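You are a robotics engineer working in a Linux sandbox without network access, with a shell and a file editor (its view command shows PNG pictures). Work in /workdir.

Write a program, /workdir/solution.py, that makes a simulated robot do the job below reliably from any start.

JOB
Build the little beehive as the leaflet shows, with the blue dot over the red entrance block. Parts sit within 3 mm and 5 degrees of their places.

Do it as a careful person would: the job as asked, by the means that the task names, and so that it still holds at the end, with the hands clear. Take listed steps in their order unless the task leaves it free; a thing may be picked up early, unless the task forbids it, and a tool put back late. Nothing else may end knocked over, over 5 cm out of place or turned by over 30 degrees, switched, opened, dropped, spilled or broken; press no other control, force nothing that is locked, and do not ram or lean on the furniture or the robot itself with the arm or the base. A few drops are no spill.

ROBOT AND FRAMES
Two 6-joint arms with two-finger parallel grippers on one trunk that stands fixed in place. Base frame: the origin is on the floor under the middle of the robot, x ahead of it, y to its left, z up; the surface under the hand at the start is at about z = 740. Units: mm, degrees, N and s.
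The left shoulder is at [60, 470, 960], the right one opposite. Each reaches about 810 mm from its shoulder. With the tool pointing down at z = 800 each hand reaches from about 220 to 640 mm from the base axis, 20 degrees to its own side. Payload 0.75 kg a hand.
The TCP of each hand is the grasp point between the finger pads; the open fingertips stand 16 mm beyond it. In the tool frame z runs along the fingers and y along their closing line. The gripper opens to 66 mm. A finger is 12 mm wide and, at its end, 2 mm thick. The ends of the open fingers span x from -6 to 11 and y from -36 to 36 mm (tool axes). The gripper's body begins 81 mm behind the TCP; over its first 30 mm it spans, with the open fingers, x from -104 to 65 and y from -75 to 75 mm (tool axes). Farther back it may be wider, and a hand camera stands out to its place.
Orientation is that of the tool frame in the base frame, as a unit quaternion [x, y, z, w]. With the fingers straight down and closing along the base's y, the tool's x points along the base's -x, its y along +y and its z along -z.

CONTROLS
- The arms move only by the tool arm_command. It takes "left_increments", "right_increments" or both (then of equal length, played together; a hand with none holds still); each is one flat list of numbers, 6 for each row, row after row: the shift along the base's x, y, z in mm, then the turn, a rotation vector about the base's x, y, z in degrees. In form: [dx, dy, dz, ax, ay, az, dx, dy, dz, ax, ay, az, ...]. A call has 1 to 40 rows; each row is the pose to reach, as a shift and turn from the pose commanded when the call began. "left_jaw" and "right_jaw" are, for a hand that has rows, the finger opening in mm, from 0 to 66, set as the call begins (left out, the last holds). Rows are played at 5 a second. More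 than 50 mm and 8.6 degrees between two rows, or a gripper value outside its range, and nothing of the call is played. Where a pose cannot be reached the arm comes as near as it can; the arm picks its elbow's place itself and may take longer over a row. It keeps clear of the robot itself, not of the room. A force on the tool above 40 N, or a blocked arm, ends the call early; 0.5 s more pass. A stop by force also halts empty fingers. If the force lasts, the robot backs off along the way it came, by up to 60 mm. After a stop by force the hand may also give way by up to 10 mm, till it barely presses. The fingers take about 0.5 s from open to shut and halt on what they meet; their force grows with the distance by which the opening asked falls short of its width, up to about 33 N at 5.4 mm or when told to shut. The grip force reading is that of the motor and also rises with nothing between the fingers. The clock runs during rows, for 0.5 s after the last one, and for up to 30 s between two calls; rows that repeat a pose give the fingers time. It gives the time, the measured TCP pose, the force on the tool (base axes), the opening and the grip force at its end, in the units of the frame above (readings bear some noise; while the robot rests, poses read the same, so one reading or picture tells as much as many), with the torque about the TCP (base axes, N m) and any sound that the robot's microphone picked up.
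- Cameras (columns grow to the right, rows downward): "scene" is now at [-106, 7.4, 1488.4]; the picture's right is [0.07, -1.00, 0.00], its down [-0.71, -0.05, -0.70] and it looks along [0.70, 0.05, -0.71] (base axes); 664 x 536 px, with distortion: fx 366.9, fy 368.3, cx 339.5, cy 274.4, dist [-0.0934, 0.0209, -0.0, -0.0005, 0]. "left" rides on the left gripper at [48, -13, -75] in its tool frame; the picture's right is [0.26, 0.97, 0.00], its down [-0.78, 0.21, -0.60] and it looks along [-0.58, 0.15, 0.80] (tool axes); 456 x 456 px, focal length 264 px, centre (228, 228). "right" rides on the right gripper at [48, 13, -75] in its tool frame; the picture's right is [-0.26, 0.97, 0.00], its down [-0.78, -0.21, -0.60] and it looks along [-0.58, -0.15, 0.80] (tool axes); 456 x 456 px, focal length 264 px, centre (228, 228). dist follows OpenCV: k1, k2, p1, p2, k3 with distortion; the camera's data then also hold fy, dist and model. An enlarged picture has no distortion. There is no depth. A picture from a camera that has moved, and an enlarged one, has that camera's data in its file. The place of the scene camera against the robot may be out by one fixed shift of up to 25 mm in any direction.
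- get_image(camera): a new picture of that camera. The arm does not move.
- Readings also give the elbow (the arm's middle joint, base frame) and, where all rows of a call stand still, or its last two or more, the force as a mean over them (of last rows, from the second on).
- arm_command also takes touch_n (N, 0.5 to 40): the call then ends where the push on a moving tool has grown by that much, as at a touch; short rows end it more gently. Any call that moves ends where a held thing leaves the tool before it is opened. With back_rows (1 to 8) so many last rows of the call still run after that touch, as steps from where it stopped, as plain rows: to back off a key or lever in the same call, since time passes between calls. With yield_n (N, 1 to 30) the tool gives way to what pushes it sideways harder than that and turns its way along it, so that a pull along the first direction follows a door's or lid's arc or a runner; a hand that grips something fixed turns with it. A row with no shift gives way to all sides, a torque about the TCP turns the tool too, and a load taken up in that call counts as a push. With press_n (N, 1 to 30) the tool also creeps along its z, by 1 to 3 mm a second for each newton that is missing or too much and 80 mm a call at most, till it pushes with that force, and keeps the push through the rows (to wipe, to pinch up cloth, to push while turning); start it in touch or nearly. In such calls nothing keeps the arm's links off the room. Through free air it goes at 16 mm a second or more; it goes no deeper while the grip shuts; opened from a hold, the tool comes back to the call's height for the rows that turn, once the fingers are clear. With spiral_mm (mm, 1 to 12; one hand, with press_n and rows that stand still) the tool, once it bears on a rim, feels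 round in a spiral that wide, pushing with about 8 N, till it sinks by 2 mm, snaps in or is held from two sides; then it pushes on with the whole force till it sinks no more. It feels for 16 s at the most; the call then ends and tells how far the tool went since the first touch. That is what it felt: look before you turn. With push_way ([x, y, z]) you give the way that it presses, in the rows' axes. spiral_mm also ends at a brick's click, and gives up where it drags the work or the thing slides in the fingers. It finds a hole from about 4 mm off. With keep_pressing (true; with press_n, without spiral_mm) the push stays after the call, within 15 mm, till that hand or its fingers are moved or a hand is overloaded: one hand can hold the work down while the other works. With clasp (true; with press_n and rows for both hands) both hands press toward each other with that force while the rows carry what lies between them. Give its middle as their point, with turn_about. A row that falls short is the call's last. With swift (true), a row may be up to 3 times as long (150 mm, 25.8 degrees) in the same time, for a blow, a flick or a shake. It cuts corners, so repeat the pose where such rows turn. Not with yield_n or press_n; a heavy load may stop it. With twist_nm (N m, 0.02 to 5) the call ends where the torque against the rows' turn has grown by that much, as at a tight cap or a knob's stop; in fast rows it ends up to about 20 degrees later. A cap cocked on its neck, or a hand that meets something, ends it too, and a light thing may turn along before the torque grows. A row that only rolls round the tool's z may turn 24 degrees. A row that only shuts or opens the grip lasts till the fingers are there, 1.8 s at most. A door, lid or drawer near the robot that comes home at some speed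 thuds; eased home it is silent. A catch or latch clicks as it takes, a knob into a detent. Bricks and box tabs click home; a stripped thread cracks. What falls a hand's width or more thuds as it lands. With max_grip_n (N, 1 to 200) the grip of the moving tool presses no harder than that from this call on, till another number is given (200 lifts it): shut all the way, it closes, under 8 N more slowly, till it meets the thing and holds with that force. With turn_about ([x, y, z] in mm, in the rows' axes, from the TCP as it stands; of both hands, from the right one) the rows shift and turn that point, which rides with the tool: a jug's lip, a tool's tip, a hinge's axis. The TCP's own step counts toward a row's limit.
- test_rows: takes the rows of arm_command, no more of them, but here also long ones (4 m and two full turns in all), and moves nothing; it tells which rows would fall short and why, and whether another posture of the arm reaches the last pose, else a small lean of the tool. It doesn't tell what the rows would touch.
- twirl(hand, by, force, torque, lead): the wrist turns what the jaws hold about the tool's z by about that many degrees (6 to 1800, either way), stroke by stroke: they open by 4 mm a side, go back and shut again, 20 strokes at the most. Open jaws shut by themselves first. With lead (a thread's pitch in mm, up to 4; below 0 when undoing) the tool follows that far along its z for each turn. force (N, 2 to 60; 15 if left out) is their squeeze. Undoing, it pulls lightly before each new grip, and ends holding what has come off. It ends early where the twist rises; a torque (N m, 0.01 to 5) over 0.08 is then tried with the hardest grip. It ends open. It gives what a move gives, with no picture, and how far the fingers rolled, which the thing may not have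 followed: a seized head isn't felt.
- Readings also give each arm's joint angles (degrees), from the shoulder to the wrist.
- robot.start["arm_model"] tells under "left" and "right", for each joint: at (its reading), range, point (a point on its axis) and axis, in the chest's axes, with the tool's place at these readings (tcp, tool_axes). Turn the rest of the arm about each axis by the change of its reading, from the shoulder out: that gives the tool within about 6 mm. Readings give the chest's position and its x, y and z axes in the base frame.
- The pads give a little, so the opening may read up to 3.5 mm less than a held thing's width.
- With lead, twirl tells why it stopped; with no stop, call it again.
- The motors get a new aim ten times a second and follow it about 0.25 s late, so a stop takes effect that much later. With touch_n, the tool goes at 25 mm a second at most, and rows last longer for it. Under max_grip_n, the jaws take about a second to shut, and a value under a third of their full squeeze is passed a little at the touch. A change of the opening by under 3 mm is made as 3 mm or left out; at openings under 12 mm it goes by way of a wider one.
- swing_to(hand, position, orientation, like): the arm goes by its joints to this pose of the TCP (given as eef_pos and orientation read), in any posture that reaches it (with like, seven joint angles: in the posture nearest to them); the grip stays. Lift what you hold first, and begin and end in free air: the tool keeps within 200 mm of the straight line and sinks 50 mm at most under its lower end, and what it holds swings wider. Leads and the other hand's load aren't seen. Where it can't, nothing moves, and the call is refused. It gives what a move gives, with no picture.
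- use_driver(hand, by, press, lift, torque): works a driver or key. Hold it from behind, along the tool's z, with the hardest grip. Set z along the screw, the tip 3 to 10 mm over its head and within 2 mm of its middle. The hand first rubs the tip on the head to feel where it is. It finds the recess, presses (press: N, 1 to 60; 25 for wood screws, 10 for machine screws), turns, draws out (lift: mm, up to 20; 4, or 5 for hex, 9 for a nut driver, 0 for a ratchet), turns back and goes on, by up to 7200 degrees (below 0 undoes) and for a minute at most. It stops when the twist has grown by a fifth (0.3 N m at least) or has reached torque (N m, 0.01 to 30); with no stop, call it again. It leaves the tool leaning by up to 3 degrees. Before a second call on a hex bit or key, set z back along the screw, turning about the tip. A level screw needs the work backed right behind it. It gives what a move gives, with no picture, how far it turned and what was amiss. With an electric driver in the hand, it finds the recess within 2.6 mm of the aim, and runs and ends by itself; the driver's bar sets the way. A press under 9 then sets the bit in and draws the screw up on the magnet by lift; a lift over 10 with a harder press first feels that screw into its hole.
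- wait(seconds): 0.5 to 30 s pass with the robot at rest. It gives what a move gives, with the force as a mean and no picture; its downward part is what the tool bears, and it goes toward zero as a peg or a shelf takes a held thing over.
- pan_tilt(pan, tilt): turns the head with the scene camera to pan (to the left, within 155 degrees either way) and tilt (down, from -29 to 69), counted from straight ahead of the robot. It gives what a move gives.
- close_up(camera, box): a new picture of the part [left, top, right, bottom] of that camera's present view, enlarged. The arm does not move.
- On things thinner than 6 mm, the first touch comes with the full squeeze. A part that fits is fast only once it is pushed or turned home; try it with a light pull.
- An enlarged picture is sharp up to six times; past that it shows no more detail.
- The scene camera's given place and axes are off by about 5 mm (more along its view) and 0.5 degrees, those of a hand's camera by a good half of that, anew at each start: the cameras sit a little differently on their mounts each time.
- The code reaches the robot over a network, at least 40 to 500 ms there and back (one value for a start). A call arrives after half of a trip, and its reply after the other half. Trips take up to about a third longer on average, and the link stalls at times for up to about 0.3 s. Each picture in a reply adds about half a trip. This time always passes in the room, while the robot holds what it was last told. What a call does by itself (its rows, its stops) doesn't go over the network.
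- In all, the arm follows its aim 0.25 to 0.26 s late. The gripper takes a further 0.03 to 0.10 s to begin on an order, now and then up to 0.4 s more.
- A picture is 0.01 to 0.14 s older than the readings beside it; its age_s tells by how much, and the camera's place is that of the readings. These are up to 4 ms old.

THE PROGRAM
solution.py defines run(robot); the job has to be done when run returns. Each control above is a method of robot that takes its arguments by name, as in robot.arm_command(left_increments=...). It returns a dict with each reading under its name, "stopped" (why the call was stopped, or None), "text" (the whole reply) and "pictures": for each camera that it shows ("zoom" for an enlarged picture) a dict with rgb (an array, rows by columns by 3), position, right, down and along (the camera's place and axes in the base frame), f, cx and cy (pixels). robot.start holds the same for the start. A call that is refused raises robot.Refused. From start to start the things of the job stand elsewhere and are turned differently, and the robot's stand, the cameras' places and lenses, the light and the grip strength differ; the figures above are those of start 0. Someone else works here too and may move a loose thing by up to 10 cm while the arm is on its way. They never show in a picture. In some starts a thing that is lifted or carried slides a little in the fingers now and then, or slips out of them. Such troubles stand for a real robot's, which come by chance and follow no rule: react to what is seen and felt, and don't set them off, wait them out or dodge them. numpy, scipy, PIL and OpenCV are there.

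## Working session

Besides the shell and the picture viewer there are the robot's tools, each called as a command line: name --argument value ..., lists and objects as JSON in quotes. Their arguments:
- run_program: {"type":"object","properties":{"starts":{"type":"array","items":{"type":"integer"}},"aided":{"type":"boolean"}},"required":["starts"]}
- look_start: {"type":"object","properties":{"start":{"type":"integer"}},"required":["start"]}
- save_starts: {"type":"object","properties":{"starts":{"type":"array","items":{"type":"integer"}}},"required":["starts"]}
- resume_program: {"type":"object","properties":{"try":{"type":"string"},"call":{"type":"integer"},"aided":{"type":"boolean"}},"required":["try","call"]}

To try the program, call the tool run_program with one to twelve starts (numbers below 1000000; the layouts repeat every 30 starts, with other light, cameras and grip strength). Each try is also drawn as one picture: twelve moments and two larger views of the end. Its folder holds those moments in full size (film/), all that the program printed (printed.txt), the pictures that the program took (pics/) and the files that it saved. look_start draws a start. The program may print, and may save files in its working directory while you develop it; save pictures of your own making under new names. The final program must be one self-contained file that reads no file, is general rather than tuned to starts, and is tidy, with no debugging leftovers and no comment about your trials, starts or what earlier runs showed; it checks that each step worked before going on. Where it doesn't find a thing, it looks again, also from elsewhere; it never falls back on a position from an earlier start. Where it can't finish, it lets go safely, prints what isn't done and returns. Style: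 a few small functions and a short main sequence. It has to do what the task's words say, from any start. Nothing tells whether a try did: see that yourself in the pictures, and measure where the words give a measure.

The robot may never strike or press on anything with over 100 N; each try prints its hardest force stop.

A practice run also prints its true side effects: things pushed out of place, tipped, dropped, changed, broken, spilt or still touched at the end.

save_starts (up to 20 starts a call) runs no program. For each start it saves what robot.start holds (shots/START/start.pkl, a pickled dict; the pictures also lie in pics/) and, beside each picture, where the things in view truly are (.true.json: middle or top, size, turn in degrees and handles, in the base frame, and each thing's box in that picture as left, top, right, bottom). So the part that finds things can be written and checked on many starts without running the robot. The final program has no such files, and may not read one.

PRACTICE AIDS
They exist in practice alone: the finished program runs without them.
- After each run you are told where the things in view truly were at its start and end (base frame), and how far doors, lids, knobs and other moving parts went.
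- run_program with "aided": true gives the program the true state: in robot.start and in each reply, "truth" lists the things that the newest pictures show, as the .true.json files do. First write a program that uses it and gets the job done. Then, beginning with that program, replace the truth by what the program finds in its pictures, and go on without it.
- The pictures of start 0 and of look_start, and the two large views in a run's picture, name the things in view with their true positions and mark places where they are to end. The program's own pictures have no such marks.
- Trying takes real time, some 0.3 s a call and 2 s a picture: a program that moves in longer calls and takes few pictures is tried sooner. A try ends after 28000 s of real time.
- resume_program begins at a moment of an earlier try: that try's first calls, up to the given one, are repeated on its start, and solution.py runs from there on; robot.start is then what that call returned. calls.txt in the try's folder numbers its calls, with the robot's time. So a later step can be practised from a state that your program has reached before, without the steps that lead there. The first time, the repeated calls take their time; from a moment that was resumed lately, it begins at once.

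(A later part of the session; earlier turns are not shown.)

```bash
cd /workdir; ls; wc -l src/*
```

```text
ba.py
ba_cams.pkl
ba_models.py
big.py
build.sh
col.py
dev.py
dev_extra.py
dev_tail.py
dv.py
ev.sh
fr.py
fr2.py
fr3.py
fr4.py
kin1.pkl
lay.py
lg.sh
mont.py
o1.txt
o2.txt
old
ov.py
pics
runs
shots
solution.py
src
start0
t1.py
tables.pkl
tconv.py
tfind.py
tfing.py
tl.py
tplan.py
ttab.py
undef.py
v1.py
why.py
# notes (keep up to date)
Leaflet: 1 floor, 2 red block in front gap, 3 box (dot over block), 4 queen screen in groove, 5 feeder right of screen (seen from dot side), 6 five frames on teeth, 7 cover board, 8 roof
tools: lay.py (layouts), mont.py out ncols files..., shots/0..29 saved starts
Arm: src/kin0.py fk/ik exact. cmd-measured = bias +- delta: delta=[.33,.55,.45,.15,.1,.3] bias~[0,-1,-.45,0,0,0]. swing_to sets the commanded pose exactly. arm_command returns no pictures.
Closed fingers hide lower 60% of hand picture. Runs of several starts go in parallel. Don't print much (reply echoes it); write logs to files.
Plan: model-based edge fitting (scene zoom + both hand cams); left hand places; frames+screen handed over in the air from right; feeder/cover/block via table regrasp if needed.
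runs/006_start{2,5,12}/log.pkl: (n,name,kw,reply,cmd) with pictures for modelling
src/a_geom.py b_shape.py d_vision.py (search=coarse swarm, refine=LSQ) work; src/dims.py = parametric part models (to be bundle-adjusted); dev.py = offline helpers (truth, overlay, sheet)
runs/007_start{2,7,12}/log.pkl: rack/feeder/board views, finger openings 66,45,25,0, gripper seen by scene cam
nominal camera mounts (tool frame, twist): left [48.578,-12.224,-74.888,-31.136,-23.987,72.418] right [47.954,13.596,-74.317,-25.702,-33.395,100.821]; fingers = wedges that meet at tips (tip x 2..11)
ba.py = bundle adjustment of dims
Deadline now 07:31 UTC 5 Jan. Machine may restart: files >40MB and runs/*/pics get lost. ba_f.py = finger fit
   93 src/a_geom.py
  176 src/b_shape.py
   77 src/c_world.py
  215 src/d_vision.py
  182 src/e_arm.py
  109 src/f_find.py
  268 src/g_plan.py
  327 src/h_skill.py
   60 src/i_main.py
 1507 total
```

```bash
cd /workdir; cat src/a_geom.py src/b_shape.py src/c_world.py
```

```text
"""Builds the little beehive.

Every part has a solid model whose edges are fitted to the pictures of the three cameras. One filter
keeps the places of the parts together with the errors of the arms and cameras. Grasps, hand-overs
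and paths are planned in that model, and a part is steered home by its fitted place against the hive.
"""
from collections import namedtuple
from itertools import combinations, islice, product
from operator import attrgetter

import cv2
import numpy as np
from scipy.linalg import block_diag
from scipy.spatial import ConvexHull
from scipy.spatial.transform import Rotation

inv, norm = np.linalg.inv, np.linalg.norm
RNG = np.random.default_rng(0)
TABLE_Z = 740.0


class Trouble(Exception):
    """A step did not work out."""


# ---------------------------------------------------------------- poses (4 x 4, mm and degrees)

def pose(shift=(0, 0, 0), turn=(0, 0, 0)):
    T = np.eye(4)
    T[:3, :3] = cv2.Rodrigues(np.radians(np.asarray(turn, float)))[0]
    T[:3, 3] = shift
    return T


def move(x=0, y=0, z=0):
    return pose((x, y, z))


def rx(angle):
    return pose(turn=(angle, 0, 0))


def ry(angle):
    return pose(turn=(0, angle, 0))


def rz(angle):
    return pose(turn=(0, 0, angle))


def apply(T, points):
    return np.asarray(points, float) @ T[:3, :3].T + T[:3, 3]


def twist(T):
    """Shift and rotation vector of a pose."""
    return np.r_[T[:3, 3], Rotation.from_matrix(T[:3, :3]).as_rotvec(degrees=True)]


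def adjoint(T):
    """Turns a small motion in the frame T into the same motion in the outer frame."""
    A = np.zeros((6, 6))
    A[:3, :3] = A[3:, 3:] = T[:3, :3]
    A[:3, 3:] = np.radians(np.cross(T[:3, 3], T[:3, :3].T).T)
    return A


def apart(A, B, distance, angle):
    """How far two poses are apart, in units of this distance or this angle, whichever gives more."""
    t = twist(inv(A) @ B)
    return max(norm(t[:3]) / distance, norm(t[3:]) / angle)


def between(A, B, share):
    t = twist(inv(A) @ B) * share
    return A @ pose(t[:3], t[3:])


def eased(length):
    """Shares of a way of this many steps, with a gentle start and end."""
    t = np.linspace(0, 1, int(1.4 * length) + 2)[1:]
    return t - 0.06 * np.sin(2 * np.pi * t)


def unit(v):
    return v / np.maximum(norm(v, axis=-1, keepdims=True), 1e-9)


def tool(point, heading, tilt):
    """A hand that points down, has its camera toward `heading` and leans its fingers that way by `tilt`."""
    return move(*point) @ rz(heading) @ ry(-tilt) @ rx(180)


# ---------------------------------------------------------------- solid models

TABLE, WOOD, WHITE, RED, BLUE, GREEN, GREY, COMB, ROBOT = range(9)
COLOURS = np.log([(136, 108, 86), (233, 185, 132), (228, 216, 204), (187, 76, 66), (75, 113, 165),
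                  (105, 135, 110), (113, 108, 102), (205, 165, 60), (69, 68, 69)])


class Shape:
    """A union of convex solids, each given as (material, corner points)."""

    def __init__(self, solids):
        faces, ends, sides, count = [], [], [], 0
        for _, points in solids:
            planes = ConvexHull(points).equations
            on = np.abs(points @ planes[:, :3].T + planes[:, 3]) < 1e-3
            first = np.unique(on, axis=1, return_index=True)[1]
            planes, on = planes[first], on[:, first]
            faces.append(planes)
            for i, j in combinations(range(len(points)), 2):
                if (on[i] & on[j]).sum() == 2:
                    ends.append((count + i, count + j))
                    sides.append(planes[on[i] & on[j], :3])
            count += len(points)
        most = max(map(len, faces))
        self.planes = np.array([np.resize(f, (most, 4)) for f in faces], np.float32)
        self.materials = np.array([m for m, _ in solids])
        self.centres = np.array([(p.min(0) + p.max(0)) / 2 for _, p in solids])
        self.radii = np.array([norm(p.max(0) - p.min(0)) / 2 for _, p in solids])
        self.corners, self.ends = np.vstack([p for _, p in solids]), np.array(ends)
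        self.edges, self.sides = self.corners[self.ends], np.array(sides)
        self.low, self.high = self.corners.min(0), self.corners.max(0)
        self.middle, self.radius = (self.low + self.high) / 2, norm(self.high - self.low) / 2
        self.points = np.vstack([self.corners, self.outline(np.clip(self.radius / 10, 4, 10))[0]])

    def cast(self, origin, rays):
        """Distance, surface normal and material where each ray first meets the shape."""
        distance, normal = np.full(len(rays), np.inf), np.zeros((len(rays), 3))
        material = np.zeros(len(rays), int)
        centres = self.centres - origin
        ray, solid = np.nonzero((rays @ centres.T) ** 2 > (centres ** 2).sum(1) - self.radii ** 2)
        planes = self.planes[solid]
        slope = np.einsum('nfk,nk->nf', planes[..., :3], rays[ray].astype(np.float32)) + 1e-9
        t = -(self.planes[..., :3] @ origin + self.planes[..., 3])[solid] / slope
        enter = np.where(slope < 0, t, -np.inf)
        near = enter.max(1)
        hit = np.flatnonzero((near < np.where(slope > 0, t, np.inf).min(1)) & (near > 0))
        hit = hit[np.argsort(-near[hit])]
        distance[ray[hit]] = near[hit]
        normal[ray[hit]] = planes[hit, enter[hit].argmax(1), :3]
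        material[ray[hit]] = self.materials[solid[hit]]
        return distance, normal, material

    def clearance(self, points):
        """A lower bound for the distance of each point from the shape."""
        flat = self.planes.reshape(-1, 4)
        heights = points.astype(np.float32) @ flat[:, :3].T + flat[:, 3]
        return heights.reshape(len(points), *self.planes.shape[:2]).max(2).min(1)

    def outline(self, step):
        """Points along all edges, and the edge that each lies on."""
        counts = np.ceil(norm(self.edges[:, 1] - self.edges[:, 0], axis=1) / step).astype(int)
        edge = np.repeat(np.arange(len(counts)), counts)
        share = (np.arange(len(edge)) - np.repeat(np.cumsum(counts) - counts, counts) + 0.5) / counts[edge]
        start, end = self.edges[edge, 0], self.edges[edge, 1]
        return start + share[:, None] * (end - start), edge


def cuboid(material, xs, ys, zs):
    """A single number stands for the span from minus to plus that number."""
    spans = [(-s, s) if np.isscalar(s) else s for s in (xs, ys, zs)]
    return material, np.array(list(product(*spans)), float)


def prism(material, axis, span, profile):
    """A profile in the other two axes, drawn out over a span along the given axis."""
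    return material, np.array([np.insert(np.array(p, float), axis, s) for s in span for p in profile])


def tapered(material, x, y, zs, inset, rise):
    """A cuboid that narrows by `inset` over the lowest `rise` of its height."""
    rings = [(x - inset, y - inset, zs[0]), (x, y, zs[0] + rise), (x, y, zs[1])]
    return material, np.array([(i * a, j * b, z) for a, b, z in rings for i in (-1, 1) for j in (-1, 1)], float)


def mirrored(axis, *solids):
    flip = np.where(np.arange(3) == axis, -1, 1)
    return list(solids) + [(material, points * flip) for material, points in solids]


def circle(radius, count, height=0):
    return [(radius * np.cos(a), height + radius * np.sin(a)) for a in np.arange(count) * 2 * np.pi / count]


def corner_guide(axis, at, span):
    return prism(GREY, 1 - axis, span, [(at, 23.6), (at + 3.9, 23.6), (at + 3.9, 51.7), (at, 45.8)])


def tooth(x):
    end = min(x + 2.8, 46.5)
    return prism(WOOD, 1, (50.1, 57.8), [(x - 2.8, 84.2), (end, 84.2), (x - 2.8, 87.5), (end, 87.5), (x, 92)])


FINGER = [(ROBOT, np.array([*product((-1.5, 8.4), (0, 1.65), [16]), (19.5, 6.05, -41.4), (20.7, 25.4, -42.4),
                            (-26.9, 6.76, -58.4), (-16.4, 27, -58.4)]))]
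KNUCKLE = [cuboid(ROBOT, (-30, 28), (5, 27), (-62, -45)), cuboid(ROBOT, (-26, 23), (7, 32), (-81, -62))]

SHAPES = {name: Shape(solids) for name, solids in {
    'floor': [cuboid(WOOD, 116, (-95, 74), (12, 23.6)), cuboid(WOOD, 107, (50.1, 65), (23.6, 39.3)),
              *[prism(WOOD, 0, (-30, 30), [(y - 2.3, 23.6), (y + 2.3, 23.6), (y, 26.5)]) for y in (-68, -47)],
              *mirrored(0, cuboid(WOOD, (31, 107), (-65, -50.1), (23.6, 39.3)),
                        cuboid(WOOD, (95.1, 107), 50.1, (23.6, 39.3)),
                        *mirrored(1, corner_guide(0, 107.6, (41, 65.3)), corner_guide(1, 65.6, (83, 107.3))))],
    'block': [cuboid(RED, 30, 7.5, (8, 15.5)), *mirrored(0, cuboid(RED, (10, 30), 7.5, (0, 8)))],
    'box': [*mirrored(0, cuboid(WHITE, (95, 107), 57.8, (0, 110))), prism(BLUE, 1, (-65.4, -65), circle(21.7, 12, 45.3)),
            *mirrored(1, cuboid(WHITE, 107, (57.8, 65), (0, 110)), cuboid(WOOD, (-95, 46.5), (50.1, 57.8), (0, 84.2)),
                      cuboid(WOOD, (53.5, 95), (50.1, 57.8), (0, 84.2)), *map(tooth, range(-94, 47, 28)))],
    'screen': [tapered(GREY, 2.5, 57, (19, 123), 2, 5), tapered(GREY, 2.5, 49.1, (0, 20), 2, 5),
               cuboid(WHITE, 2.6, 45.2, (28, 108))],
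    'feeder': [*mirrored(0, cuboid(BLUE, (15, 18), 48, (3.5, 114))), *mirrored(1, cuboid(BLUE, 15, (45, 48), (3.5, 114))),
               cuboid(BLUE, 15, 2, (3.5, 114)), tapered(BLUE, 18, 48, (0, 4.5), 3, 3.5)],
    'frame': [cuboid(WOOD, 10, 56.5, (79, 87.2)), cuboid(WOOD, 3.8, 12.8, (87.2, 102)), tapered(WOOD, 6, 46, (0, 7), 2, 4),
              *mirrored(1, cuboid(WOOD, 6, (40, 46), (7, 79))), cuboid(COMB, 1, 40, (7, 79))],
    'board': [cuboid(WOOD, 107, 65, (5, 9.6)), cuboid(WOOD, 80, 40, (0, 5)), prism(WOOD, 2, (9.6, 28), circle(12.1, 12))],
    'roof': [cuboid(GREEN, 122.5, 8.5, (56, 76)),
             prism(WOOD, 0, (-115.7, 115.7), [(-73.5, 0), (73.5, 0), (73.5, 28), (0, 56), (-73.5, 28)]),
             *mirrored(1, prism(GREEN, 0, (-122.5, 122.5), [(0, 61), (83, 28.8), (81.8, 25.6), (0, 57.3)]))],
    'rack': [cuboid(GREY, 120, 60, (0, 12)), *[cuboid(GREY, (x + 7, x + 33), 60, (12, 30)) for x in range(-100, 21, 40)],
             *[cuboid(GREY, span, 60, (12, 30)) for span in ((-120, -107), (67, 96.5), (103.5, 120))]],
    'leaflet': [prism(WHITE, 0, (-210, 210), [(-96, 0), (39, 265), (96, 0)])],
    'trunk': [cuboid(ROBOT, (-210, 120), (-1060, 120), (-167, -127))],
    'shoulder': [cuboid(ROBOT, 70, 70, (-127, -45)), cuboid(ROBOT, 25, 50, (-45, 20))],
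    'upper arm': [cuboid(ROBOT, 22, 48, (-25, 70)), cuboid(ROBOT, 16, 24, (70, 270)), cuboid(ROBOT, (-20, 82), 46, (270, 322))],
    'forearm': [cuboid(ROBOT, (-15, 75), 46, 20), cuboid(ROBOT, (75, 198), 22, 17)],
    'cuff': [cuboid(ROBOT, (-102, 13), 27, 21), cuboid(ROBOT, (-102, -42), 22, (21, 37))],
    'wrist': [cuboid(ROBOT, (-12, 72), 26, (-18, 38))],
    'palm': [cuboid(ROBOT, (-28, 26), 75, (-104, -81)), cuboid(ROBOT, (-70, 28), 32, (-130, -100)),
             cuboid(ROBOT, (-112, -62), 25, (-150, -88)), cuboid(ROBOT, (40, 65), 26, (-94, -70))],
    'finger+': FINGER, 'finger-': mirrored(1, *FINGER)[1:], 'knuckle+': KNUCKLE, 'knuckle-': mirrored(1, *KNUCKLE)[2:],
}.items()}


def room(these, those, enough=30.0):
    """The least distance between two lists of (shape, pose), or `enough` where it is more."""
    least = enough
    for (a, A), (b, B) in product(these, those):
        if norm(apply(A, a.middle) - apply(B, b.middle)) < a.radius + b.radius + least:
            for first, second, T in ((a, b, inv(B) @ A), (b, a, inv(A) @ B)):
                p = apply(T, first.points)
                p = p[((p > second.low - max(least, 0)) & (p < second.high + max(least, 0))).all(1)]
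                least = min(least, second.clearance(p).min(initial=least))
    return least


def headroom(these):
    """The height of the lowest corner of a list of (shape, pose) over the table."""
    return min(apply(T, shape.corners)[:, 2].min() for shape, T in these) - TABLE_Z


def leeway(these, those, enough):
    """Like `room`, with the table among the others."""
    return min(headroom(these), room(these, those, enough))


def cast(solids, origin, rays):
    """Distance, normal and material of what each ray meets first in a list of (shape, pose), else of the table."""
    distance = (TABLE_Z - 3 - origin[2]) / np.minimum(rays[:, 2], -1e-3)
    normal, material = np.tile([0., 0., 1.], (len(rays), 1)), np.full(len(rays), TABLE)
    for shape, T in solids:
        centre = apply(T, shape.middle) - origin
        if ((rays @ centre) ** 2 > centre @ centre - shape.radius ** 2).any():
            d, n, m = shape.cast(apply(inv(T), origin), rays @ T[:3, :3])
            nearer = d < distance
            distance[nearer], normal[nearer], material[nearer] = d[nearer], n[nearer] @ T[:3, :3].T, m[nearer]
    return distance, normal, material


# ---------------------------------------------------------------- what is believed about the room

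class Body:
    """Something with a pose, fixed to a parent body or to the room."""

    def __init__(self, name, local, parent):
        self.name, self.shape, self.local, self.parent, self.slot = name, SHAPES.get(name), local, parent, None

    @property
    def pose(self):
        return self.local if self.parent is None else self.parent.pose @ self.local

    @property
    def middle(self):
        return apply(self.pose, self.shape.middle)

    def rides_on(self, other):
        return self is other or (self.parent is not None and self.parent.rides_on(other))


class World:
    """All bodies, and one covariance over the six coordinates of each body whose place is uncertain."""

    def __init__(self):
        self.solids, self.unsure, self.covariance = [], [], np.zeros((0, 0))

    def add(self, name, local=np.eye(4), parent=None, spread=None):
        body = Body(name, local, parent)
        if body.shape:
            self.solids.append(body)
        if spread is not None:
            body.slot = slice(len(self.covariance), len(self.covariance) + 6)
            self.covariance = block_diag(self.covariance, np.diag(np.square(spread)))
            self.unsure.append(body)
        return body

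    def riders(self, body):
        return [b for b in self.solids if b.rides_on(body)]

    def others(self, *bodies):
        """Shape and pose of all that rides on none of these bodies."""
        return [(b.shape, b.pose) for b in self.solids if not any(map(b.rides_on, bodies))]

    def loosen(self, body, spread, frame=None):
        """Allow for a motion of the body; the spread is meant in `frame`, else upright about its middle."""
        A = adjoint(inv(body.pose) @ (move(*body.middle) if frame is None else frame))
        self.covariance[body.slot, body.slot] += A @ np.diag(np.square(spread)) @ A.T

    def put(self, body, T, parent=None):
        """Give the body a new place and forget what was known about the old one."""
        body.parent, body.local = parent, T if parent is None else inv(parent.pose) @ T
        self.covariance[body.slot] = self.covariance[:, body.slot] = 0

    def fade(self, body, kept, spread):
        """Keep only a share of a body's small error, and let a new one of this spread take its place."""
        body.local = between(np.eye(4), body.local, kept)
        self.covariance[body.slot] *= kept
        self.covariance[:, body.slot] *= kept
        self.loosen(body, np.sqrt(1 - kept ** 2) * np.array(spread), body.pose)

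    def motion(self, body):
        """How the body moves in the room with each uncertain coordinate."""
        M = np.zeros((6, len(self.covariance)))
        for link in self.unsure:
            if body.rides_on(link):
                M[:, link.slot] = adjoint(link.pose)
        return M

    def state(self):
        return [b.local for b in self.unsure], self.covariance.copy()

    def restore(self, state, shift=0):
        self.covariance = state[1].copy()
        for body, local, c in zip(self.unsure, state[0], (shift + np.zeros(len(state[1]))).reshape(-1, 6)):
            body.local = local @ pose(c[:3], c[3:])
```

```bash
cd /workdir; cat src/d_vision.py src/e_arm.py
```

```text
# ---------------------------------------------------------------- fitting models to pictures

class View:
    """A picture together with the camera body that took it."""

    def __init__(self, picture, camera):
        self.rgb, self.camera, self.f = picture['rgb'], camera, picture['f']
        self.centre = np.array([picture['cx'], picture['cy']]) - 0.5
        self.size = np.array(self.rgb.shape[1::-1])
        self.smooth = cv2.GaussianBlur(self.rgb.astype(np.float32) + 20, (0, 0), 0.7)
        self.gradients = {}

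    def project(self, points):
        p = apply(inv(self.camera.pose), points)
        depth = np.maximum(p[..., 2], 1)
        return self.centre + self.f * p[..., :2] / depth[..., None], depth

    def rays(self, pixels):
        return unit(np.c_[(pixels - self.centre) / self.f, np.ones(len(pixels))]) @ self.camera.pose[:3, :3].T

    def shows(self, pixels, margin=4):
        return ((pixels > margin) & (pixels < self.size - 1 - margin)).all(-1)

    def gradient(self, scale):
        """Steps of colour to the right and downward at this scale, and their squared size in all and in hue."""
        if scale not in self.gradients:
            image = cv2.GaussianBlur(np.log(self.rgb.astype(np.float32) + 20), (0, 0), scale)
            gx, gy = (cv2.Sobel(image, -1, k, 1 - k, scale=0.3 * scale) for k in (1, 0))
            ones = np.ones(3, np.float32)
            whole, grey = (gx ** 2 + gy ** 2) @ ones, ((gx @ ones) ** 2 + (gy @ ones) ** 2) / 3
            self.gradients = {scale: (gx, gy, whole, whole - 0.97 * grey)}
        return self.gradients[scale]


def lookup(image, pixels):
    flat = pixels.reshape(len(pixels), -1, 2).astype(np.float32)
    values = cv2.remap(image, flat, None, cv2.INTER_LINEAR, borderMode=cv2.BORDER_REPLICATE)
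    return values.reshape(pixels.shape[:-1] + image.shape[2:])


class Edges:
    """Points on those edges of a body that a view should show, with the change of colour across them."""

    def __init__(self, world, view, body):
        self.view, self.body = view, body
        T, eye, shape = body.pose, view.camera.pose[:3, 3], body.shape
        step = np.clip(7 * norm(body.middle - eye) / view.f, 1.5, 8)
        local, edge = shape.outline(step)
        pixels, depth = view.project(apply(T, local))
        facing = np.einsum('nsk,nk->ns', shape.sides[edge], unit(apply(inv(T), eye) - local))
        crease = np.einsum('nk,nk->n', shape.sides[edge, 0], shape.sides[edge, 1]) < 0.8
        keep = view.shows(pixels) & (depth > 20) & (facing.max(1) > 0) & (crease | (facing.min(1) < 0))
        local, edge, pixels, depth = local[keep], edge[keep], pixels[keep], depth[keep]
        ahead = local + 0.1 * unit(shape.edges[edge, 1] - shape.edges[edge, 0])
        along = view.project(apply(T, ahead))[0] - pixels
        across = unit(along) @ [[0, 1], [-1, 0]]
        offsets = np.array([0, -1.5, 1.5, -4, 4])[:, None, None]
        rays = view.rays((pixels + offsets * across).reshape(-1, 2))
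        distance, normal, material = (a.reshape(5, len(local), *a.shape[1:]) for a in cast(world.others(), eye, rays))
        reach = norm(apply(T, local) - eye, axis=1)
        hidden = distance[0] < reach - 0.7
        if shape.materials[0] != ROBOT:
            hidden |= ((material == ROBOT) & (distance < reach - 4)).any(0)
        flat = (material[1] == material[2]) & ((normal[1] * normal[2]).sum(1) > 0.95)
        keep = ~hidden & ~flat & (norm(along, axis=1) > 0.03 * view.f / depth)
        change = COLOURS[material[2]] - COLOURS[material[1]]
        lit = np.where(change.mean(1) > 0, normal[2, :, 2], normal[1, :, 2]) > 0.6
        sure = lit & (np.abs(change.mean(1)) > 0.4)
        hue = change - change.mean(1, keepdims=True)
        tinted = norm(hue, axis=1) > 0.36 + 0.1 * np.abs(change.mean(1))
        change = np.where(tinted[:, None], hue, change * sure[:, None])
        self.local, self.edge, self.across = local[keep], edge[keep], across[keep]
        self.change = unit(change[keep]).astype(np.float32)
        self.plain, self.tinted = ~(sure | tinted)[keep], tinted[keep]
        self.faint, self.beside = (material[1] == material[2])[keep], material[3:, keep]
        self.scale, self.weak = view.f / depth[keep], np.select([self.faint, self.tinted], [0.05, 0.12], 0.2)

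    def __len__(self):
        return len(self.local)

    def pixels(self):
        return self.view.project(apply(self.body.pose, self.local))[0]

    def slopes(self, world, root):
        """How the pixels move with each column of `root`, a motion of the uncertain coordinates."""
        camera, points = self.view.camera.pose, apply(self.body.pose, self.local)
        p = apply(inv(camera), points)
        shifting = (np.eye(2, 3) - (p[:, :2] / p[:, 2:])[..., None] * [0, 0, 1]) @ camera[:3, :3].T
        shifting *= self.view.f / p[:, 2, None, None]
        turning = np.radians(np.cross(points[:, None], shifting))
        return np.dstack([shifting, turning]) @ ((world.motion(self.body) - world.motion(self.view.camera)) @ root)

    def strength(self, steps, index=slice(None)):
        """How well steps of colour (point, ..., 3) across the edges agree with the expected ones."""
        spread = (slice(None),) + (None,) * (steps.ndim - 2)
        signed = np.einsum('n...k,nk->n...', steps, self.change[index])
        return np.where(self.plain[index][spread], np.sqrt(np.einsum('...k,...k', steps, steps)), signed)

    def measure(self, reach):
        """Offset of the most likely edge in the picture from each point, and how clear that edge is."""
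        offsets = np.arange(-reach - 2, reach + 2.1, 0.5)
        line = self.pixels()[:, None] + offsets[:, None] * self.across[:, None]
        along = (self.across @ [[0, 1], [-1, 0]])[:, None]
        profile = sum(lookup(self.view.smooth, line + k * along) for k in (-2, 0, 2)) / 3
        s = self.strength((profile[:, 4:] - profile[:, :-4]) / profile.mean(1, keepdims=True))
        peak = (s[:, 1:-1] >= s[:, :-2]) & (s[:, 1:-1] > s[:, 2:])
        clear = np.maximum(s[:, 1:-1], 0) ** 2
        clear = peak * clear / (clear + self.weak[:, None] ** 2)
        best = (clear * np.exp(-0.7 * (offsets[3:-3] / reach) ** 2)).argmax(1)
        row = np.arange(len(best))
        a, b, c = s[row, best], s[row, best + 1], s[row, best + 2]
        fine = np.clip((c - a) / (2 * (2 * b - a - c) + 1e-9), -0.5, 0.5)
        return offsets[3:-3][best] + 0.5 * fine, clear[row, best]


def agreement(e, index, offsets, stride):
    """How well the picture shows each edge point at each pixel offset, from 0 to 1."""
    where = e.pixels()[index, None, None] + offsets
    gx, gy, whole, hue = (lookup(image, where) for image in e.view.gradient(max(1.0, 0.55 * stride)))
    across = e.across[index, None, None].astype(np.float32)
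    s = np.maximum(e.strength(gx * across[..., :1] + gy * across[..., 1:], index), 0)
    share = s ** 2 / (np.where(e.tinted[index, None, None], hue, whole) + (1.25 * e.weak[index, None, None]) ** 2)
    return np.where(e.view.shows(where, 1), share ** 2, 0.1) * np.where(e.plain[index], 0.6, 1)[:, None, None]


def search(world, edges, root, count=280, half=20):
    """Coarse fit: a swarm of guesses, in units of the columns of `root`, climbs to the best agreement."""
    shares = np.sqrt([len(e) for e in edges])
    grid = np.stack(np.meshgrid(*[np.arange(-half, half + 1)] * 2), -1)
    maps, slopes, weights = [], [], []
    for e, share in zip(edges, shares / shares.sum()):
        index = RNG.permutation(len(e))[:int(share * count) + 1]
        J = e.slopes(world, root)[index]
        stride = np.clip(np.round(2.8 * np.median(norm(J, axis=2).max(1)) / half), 1, 9)
        maps.append(agreement(e, index, grid * stride, stride))
        slopes.append(J / stride)
        weights.append(np.full(len(index), share / len(index)))
    maps, J, weights = np.vstack(maps).astype(np.float32), np.vstack(slopes), np.hstack(weights)
    squares, ways = np.linalg.eigh(np.einsum('npi,npj->ij', J, J, optimize=True) / len(J))
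    telling = squares >= min(0.25, squares[-1])
    sizes, ways = np.sqrt(squares[telling]), ways.T[telling]
    J = (J @ ways.T).transpose(1, 2, 0).astype(np.float32)
    size = 2 * half + 1

    def score(guesses, field):
        u, v = (np.clip(guesses.astype(np.float32) @ j + half + 0.5, 0, size - 1).astype(np.int32) for j in J)
        return field[np.arange(len(maps)) * size ** 2 + v * size + u] @ weights - 0.006 * (guesses ** 2).sum(1)

    swarm = np.linspace(0, 1, 3000)[:, None] ** 0.2 * 1.3 * RNG.standard_normal((3000, len(sizes)))
    for width, kept in ((3, 60), (2, 30), (1, 12), (0.5, 4)):
        widened = cv2.dilate(maps.reshape(-1, size), np.ones((3, 3) if width > 1 else (1, 1)))
        field = cv2.GaussianBlur(widened, (0, 0), 0.6 * width).ravel()
        values = score(swarm, field)
        order = np.argsort(-values)[:kept]
        swarm, values = swarm[order], values[order]
        stride = 1 / np.sqrt(len(sizes) * (sizes / width) ** 2 + 9)
        for _ in range(8):
            tries = swarm[:, None] + RNG.standard_normal((kept, 480 // kept, len(sizes))) * stride
            scores = score(tries.reshape(-1, len(sizes)), field).reshape(kept, -1)
            better = scores.max(1) > values
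            swarm[better], values[better] = tries[better, scores.argmax(1)[better]], scores.max(1)[better]
    return swarm[values.argmax()] @ ways


def refine(world, edges, root, away, reach):
    """One robust least-squares step onto the picture's edges, and the stiffness of the result."""
    offset, clear = np.hstack([e.measure(reach) for e in edges])
    J = np.vstack([np.einsum('np,npk->nk', e.across, e.slopes(world, root)) for e in edges])
    noise = np.hstack([np.hypot(0.4, 0.25 * e.scale) for e in edges])
    crowd = np.hstack([1 + np.bincount(e.edge)[e.edge] / 2 for e in edges])
    step = np.zeros(len(away))
    for width in (reach / 2, reach / 4, 0, 0):
        miss = (offset - J @ step) / np.maximum(width, 1.5 * noise)
        weight = clear / (1 + miss ** 2) ** 2 / noise ** 2 / crowd
        stiffness = J.T @ (J * weight[:, None]) + np.eye(len(away))
        step = np.linalg.solve(stiffness, J.T @ (weight * offset) - away)
    return step, stiffness


def edges_of(world, views, bodies):
    found = [Edges(world, view, body) for view in views for body in bodies]
    return [e for e in found if len(e) >= 8]


def support(edges):
    """The share of the edge points that the pictures bear out; faint edges count less."""
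    borne, total = 0, 3
    for e in edges:
        offset, clear = e.measure(3)
        weight = np.where(e.faint, 0.3, 1)
        borne += weight @ (clear * np.exp(-0.5 * (offset / np.hypot(0.9, 0.45 * e.scale)) ** 2))
        total += weight.sum()
    return borne / total


def fit(world, views, bodies):
    """Move all that is uncertain so that these bodies match the views. Gives their support."""
    state = world.state()
    variances, ways = np.linalg.eigh(world.covariance)
    root = (ways * np.sqrt(np.abs(variances)))[:, variances > 1e-7]
    away, stiffness = np.zeros(root.shape[1]), np.eye(root.shape[1])
    edges = edges_of(world, views, bodies)
    for scale in (1, 0.3):
        if edges:
            away += scale * search(world, edges, scale * root)
            world.restore(state, root @ away)
            edges = edges_of(world, views, bodies)
    for reach in (7, 5, 3) if edges else ():
        step, stiffness = refine(world, edges, root, away, reach)
        away += step
        world.restore(state, root @ away)
    world.covariance = root @ inv(stiffness) @ root.T
    return support(edges)


# ---------------------------------------------------------------- cameras and arms

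class Camera:
    def __init__(self, robot, name, body):
        self.robot, self.name, self.body = robot, name, body
        self.whole = View(robot.start['pictures'][name], body)
        self.bend = np.array(robot.start['pictures'][name].get('dist', (0, 0))[:2])

    def view(self, points=None, margin=25):
        """A new picture, enlarged to these points; None where they lie outside of it."""
        whole, middle, share = self.whole, self.whole.size / 2, 1
        if points is not None:
            pixels, depth = whole.project(points)
            r2 = np.minimum(((pixels - whole.centre) ** 2).sum(1, keepdims=True) / whole.f ** 2, 2)
            pixels = whole.centre + (pixels - whole.centre) * (1 + self.bend[0] * r2 + self.bend[1] * r2 ** 2)
            seen = whole.shows(pixels) & (depth > 20)
            if not seen.any():
                return None
            rim = (margin * whole.f / depth)[seen, None]
            low, high = (pixels[seen] - rim).min(0), (pixels[seen] + rim).max(0)
            middle, share = (low + high) / 2, np.clip(((high - low) / whole.size).max(), 1 / 6, 1)
        size = np.round(share * whole.size)
        corner = np.clip(np.round(middle - size / 2), 0, whole.size - size)
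        reply = self.robot.close_up(camera=self.name, box=[int(n) for n in (*corner, *corner + size)])
        return View(reply['pictures']['zoom'], self.body)


Link = namedtuple('Link', 'name mount axis limits error')
LINKS = [Link('shoulder', move(), (0, 0, 1), (-150, 150), 1.0), Link('upper arm', move(), (0, 1, 0), (-70, 66), 0.6),
         Link('forearm', move(60, 0, 300) @ ry(-90), (0, 1, 0), (28, 160), 0.7),
         Link('cuff', move(300), (1, 0, 0), (-150, 150), 2.5), Link('wrist', move(), (0, 1, 0), (15, 121), 1.8),
         Link('palm', move(199.8) @ ry(90), (0, 0, 1), (-172, 172), 2.8)]
AXES, LIMITS = np.array([k.axis for k in LINKS]), np.array([k.limits for k in LINKS])
CAMERA_MOUNTS = {'left': pose((48.58, -12.22, -74.89), (-31.136, -23.987, 72.418)),
                 'right': pose((47.95, 13.60, -74.32), (-25.702, -33.395, 100.821))}
WIDE = 66


def link_poses(base, angles):
    poses = [base]
    for link, turn in zip(LINKS, AXES * angles[:, None]):
        poses.append(poses[-1] @ link.mount @ pose(turn=turn))
    return poses[1:]


def angles_for(base, T):
    """The joint angles that give the tool this pose; the arm is stretched where it is too far."""
    T = inv(base) @ T
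    wrist = T[:3, 3] - 199.8 * T[:3, 2]
    span, upper = norm(wrist), np.hypot(60, 300)
    heading, slope = np.degrees([np.arctan2(wrist[1], wrist[0]), np.arcsin(wrist[2] / span)])
    rise, fall = (np.degrees(np.arccos(min(1, (a * a + span * span - b * b) / (2 * a * span))))
                  for a, b in ((upper, 300), (300, upper)))
    second = np.degrees(np.arctan2(300, 60)) - slope - rise
    M = (ry(slope - fall) @ rz(-heading) @ T @ ry(-90))[:3, :3]
    hand = np.arctan2(M[1, 0], -M[2, 0]), np.arccos(np.clip(M[0, 0], -1, 1)), np.arctan2(M[0, 1], M[0, 2])
    return np.r_[heading, second, 90 - second - slope + fall, np.degrees(hand)]


def fingers_at(T, opening):
    return [(SHAPES[name + side], T @ move(y=sign * opening / 2))
            for name in ('finger', 'knuckle') for side, sign in (('+', 1), ('-', -1))]


class Reach:
    """An arm's geometry as it is now believed to be, for trying out postures."""

    def __init__(self, arm):
        self.arm, self.base, self.rest_error = arm, arm.base.local, arm.hand.local
        self.errors = np.array([twist(inv(link.mount @ pose(turn=turn)) @ body.local)[3:] @ link.axis
                                for link, body, turn in zip(LINKS, arm.links, AXES * arm.angles[:, None])])

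    def angles(self, T):
        return angles_for(self.base, T @ inv(self.rest_error)) - self.errors

    def pose(self, angles):
        return link_poses(self.base, angles + self.errors)[-1] @ self.rest_error

    def limbs(self, angles):
        return [(SHAPES[k.name], T) for k, T in zip(LINKS, link_poses(self.base, angles + self.errors))][2:]

    def solids(self, angles):
        T, load = self.pose(angles), self.arm.load
        return self.limbs(angles) + fingers_at(T, self.arm.opening) + ([(load.shape, T @ load.local)] if load else [])

    def strain(self, *poses):
        """How awkward it is to go through these tool poses; infinite where the arm cannot."""
        angles = np.array([self.angles(T) for T in poses])
        spare = np.minimum(angles - LIMITS[:, 0], LIMITS[:, 1] - angles).min(0)
        if spare.min() < 0 or np.ptp(angles, axis=0).max() > 70:
            return np.inf
        return 2.5 * np.exp(-spare / (10, 5, 14, 15, 9, 5)).sum()


class Arm:
    """One arm. Its joint angles are always meant as the motors read them."""

    def __init__(self, robot, world, name):
        self.robot, self.world, self.name, self.side = robot, world, name, 1 if name == 'left' else -1
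        self.nominal = move(60, 470 * self.side, 960)
        self.base = world.add('base', self.nominal, None, (4, 4, 2.5, 0.3, 0.3, 0))
        self.links = []
        for link in LINKS:
            parent = self.links[-1] if self.links else self.base
            self.links.append(world.add(link.name, link.mount, parent, np.r_[0, 0, 0, link.axis] * link.error))
        self.hand = world.add('hand', parent=self.links[-1], spread=np.zeros(6))
        self.fingers = [world.add(name, parent=self.hand) for name in ('finger+', 'finger-', 'knuckle+', 'knuckle-')]
        self.camera = Camera(robot, name, world.add('eye', CAMERA_MOUNTS[name], self.hand, (2.5, 2.5, 4.5, 0.3, 0.3, 0.3)))
        self.rest = angles_for(self.nominal, tool((290, 520 * self.side, 1090), 180, 0))
        self.angles, self.command = np.zeros(6), self.rest
        self.sag, self.sag_doubt = np.array([0, -1, -0.55, 0, 0, 0]), 1
        self.friction = np.array([0.28, 0.62, 0.27, 0.08, 0.05, 0.3])
        self.load, self.held_width = None, 0
        self.read(robot.start)

    def read(self, reply):
        turn = Rotation.from_quat(reply[self.name + '_orientation']).as_rotvec(degrees=True)
        self.assume(angles_for(self.nominal, pose(reply[self.name + '_eef_pos'], turn)))
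        self.opening = reply[self.name + '_opening']
        for finger, (_, T) in zip(self.fingers, fingers_at(np.eye(4), self.opening)):
            finger.local = T

    def assume(self, angles):
        for link, turn in zip(self.links, AXES * (angles - self.angles)[:, None]):
            link.local = link.local @ pose(turn=turn)
        self.world.fade(self.hand, np.exp(-norm(angles - self.angles) / 30 - 0.03), (0.5, 0.5, 0.5, 0.17, 0.17, 0.17))
        self.angles = angles

    def swing_to_rest(self):
        T = link_poses(self.nominal, self.rest)[-1]
        like = np.insert(self.rest * np.where([1, 0, 0, 1, 0, 1], -self.side, 1), 2, 0)
        self.command = self.rest
        self.read(self.robot.swing_to(hand=self.name, position=T[:3, 3].tolist(), like=like.tolist(),
                                      orientation=Rotation.from_matrix(T[:3, :3]).as_quat().tolist()))

    def send(self, commands, **options):
        for first in range(0, len(commands), 40):
            start, rows = link_poses(self.nominal, self.command)[-1], []
            for self.command in commands[first:first + 40]:
                T = link_poses(self.nominal, self.command)[-1]
                rows += [*(T - start)[:3, 3], *twist(T @ inv(start))[3:]]
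            reply = self.robot.arm_command(**{self.name + '_increments': np.array(rows).tolist()}, **options)
            self.read(reply)
            if reply['stopped']:
                self.command = self.angles + self.sag
                raise Trouble(f'the {self.name} arm was stopped: {reply["stopped"]}')

    def play(self, path, free=True, **options):
        """Follow a list of joint angles, leading each joint by its sag and its friction, as learnt in free air."""
        start, at, way, commands = self.angles, self.angles, np.zeros(6), []
        for angles in path:
            moves = np.abs(angles - at) > (0.04, 0.05, 0.07, 0.08, 0.08, 0.12)
            way, at = np.where(moves, np.sign(angles - at), way), np.where(moves, angles, at)
            commands.append(angles + self.sag + way * self.friction)
        self.send(commands + commands[-1:], **options)
        self.sag_doubt += 0.08 + norm(self.angles - start) / 12
        if free:
            late, trust = path[-1] - self.angles, 1 / (1 + self.sag_doubt)
            self.friction = np.clip(self.friction + 0.2 * trust * way * late, 0.02, 0.9)
            self.sag, self.sag_doubt = self.sag + (1 - trust) * late, 1 - trust

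    def line(self, T, step=10, free=True):
        reach, start = Reach(self), self.hand.pose
        path = [reach.angles(between(start, T, share)) for share in eased(apart(start, T, step, 2))]
        if np.abs(np.diff([self.angles, *path], axis=0)).max() > 12:
            raise Trouble(f'the {self.name} arm cannot go straight there')
        self.play(path, free)

    def settle(self, T, tolerance=1.1):
        """Go to this tool pose, and again while the arm has come to rest beside it."""
        for _ in range(5):
            if apart(self.hand.pose, T, tolerance, 0.4 * tolerance) > 1:
                self.line(T, 7)

    def grip(self, jaw):
        self.play([self.angles] * 2, False, **{self.name + '_jaw': float(jaw)})
        self.sag_doubt += 1

    def holds(self):
        return self.opening > self.held_width - 2.5
```

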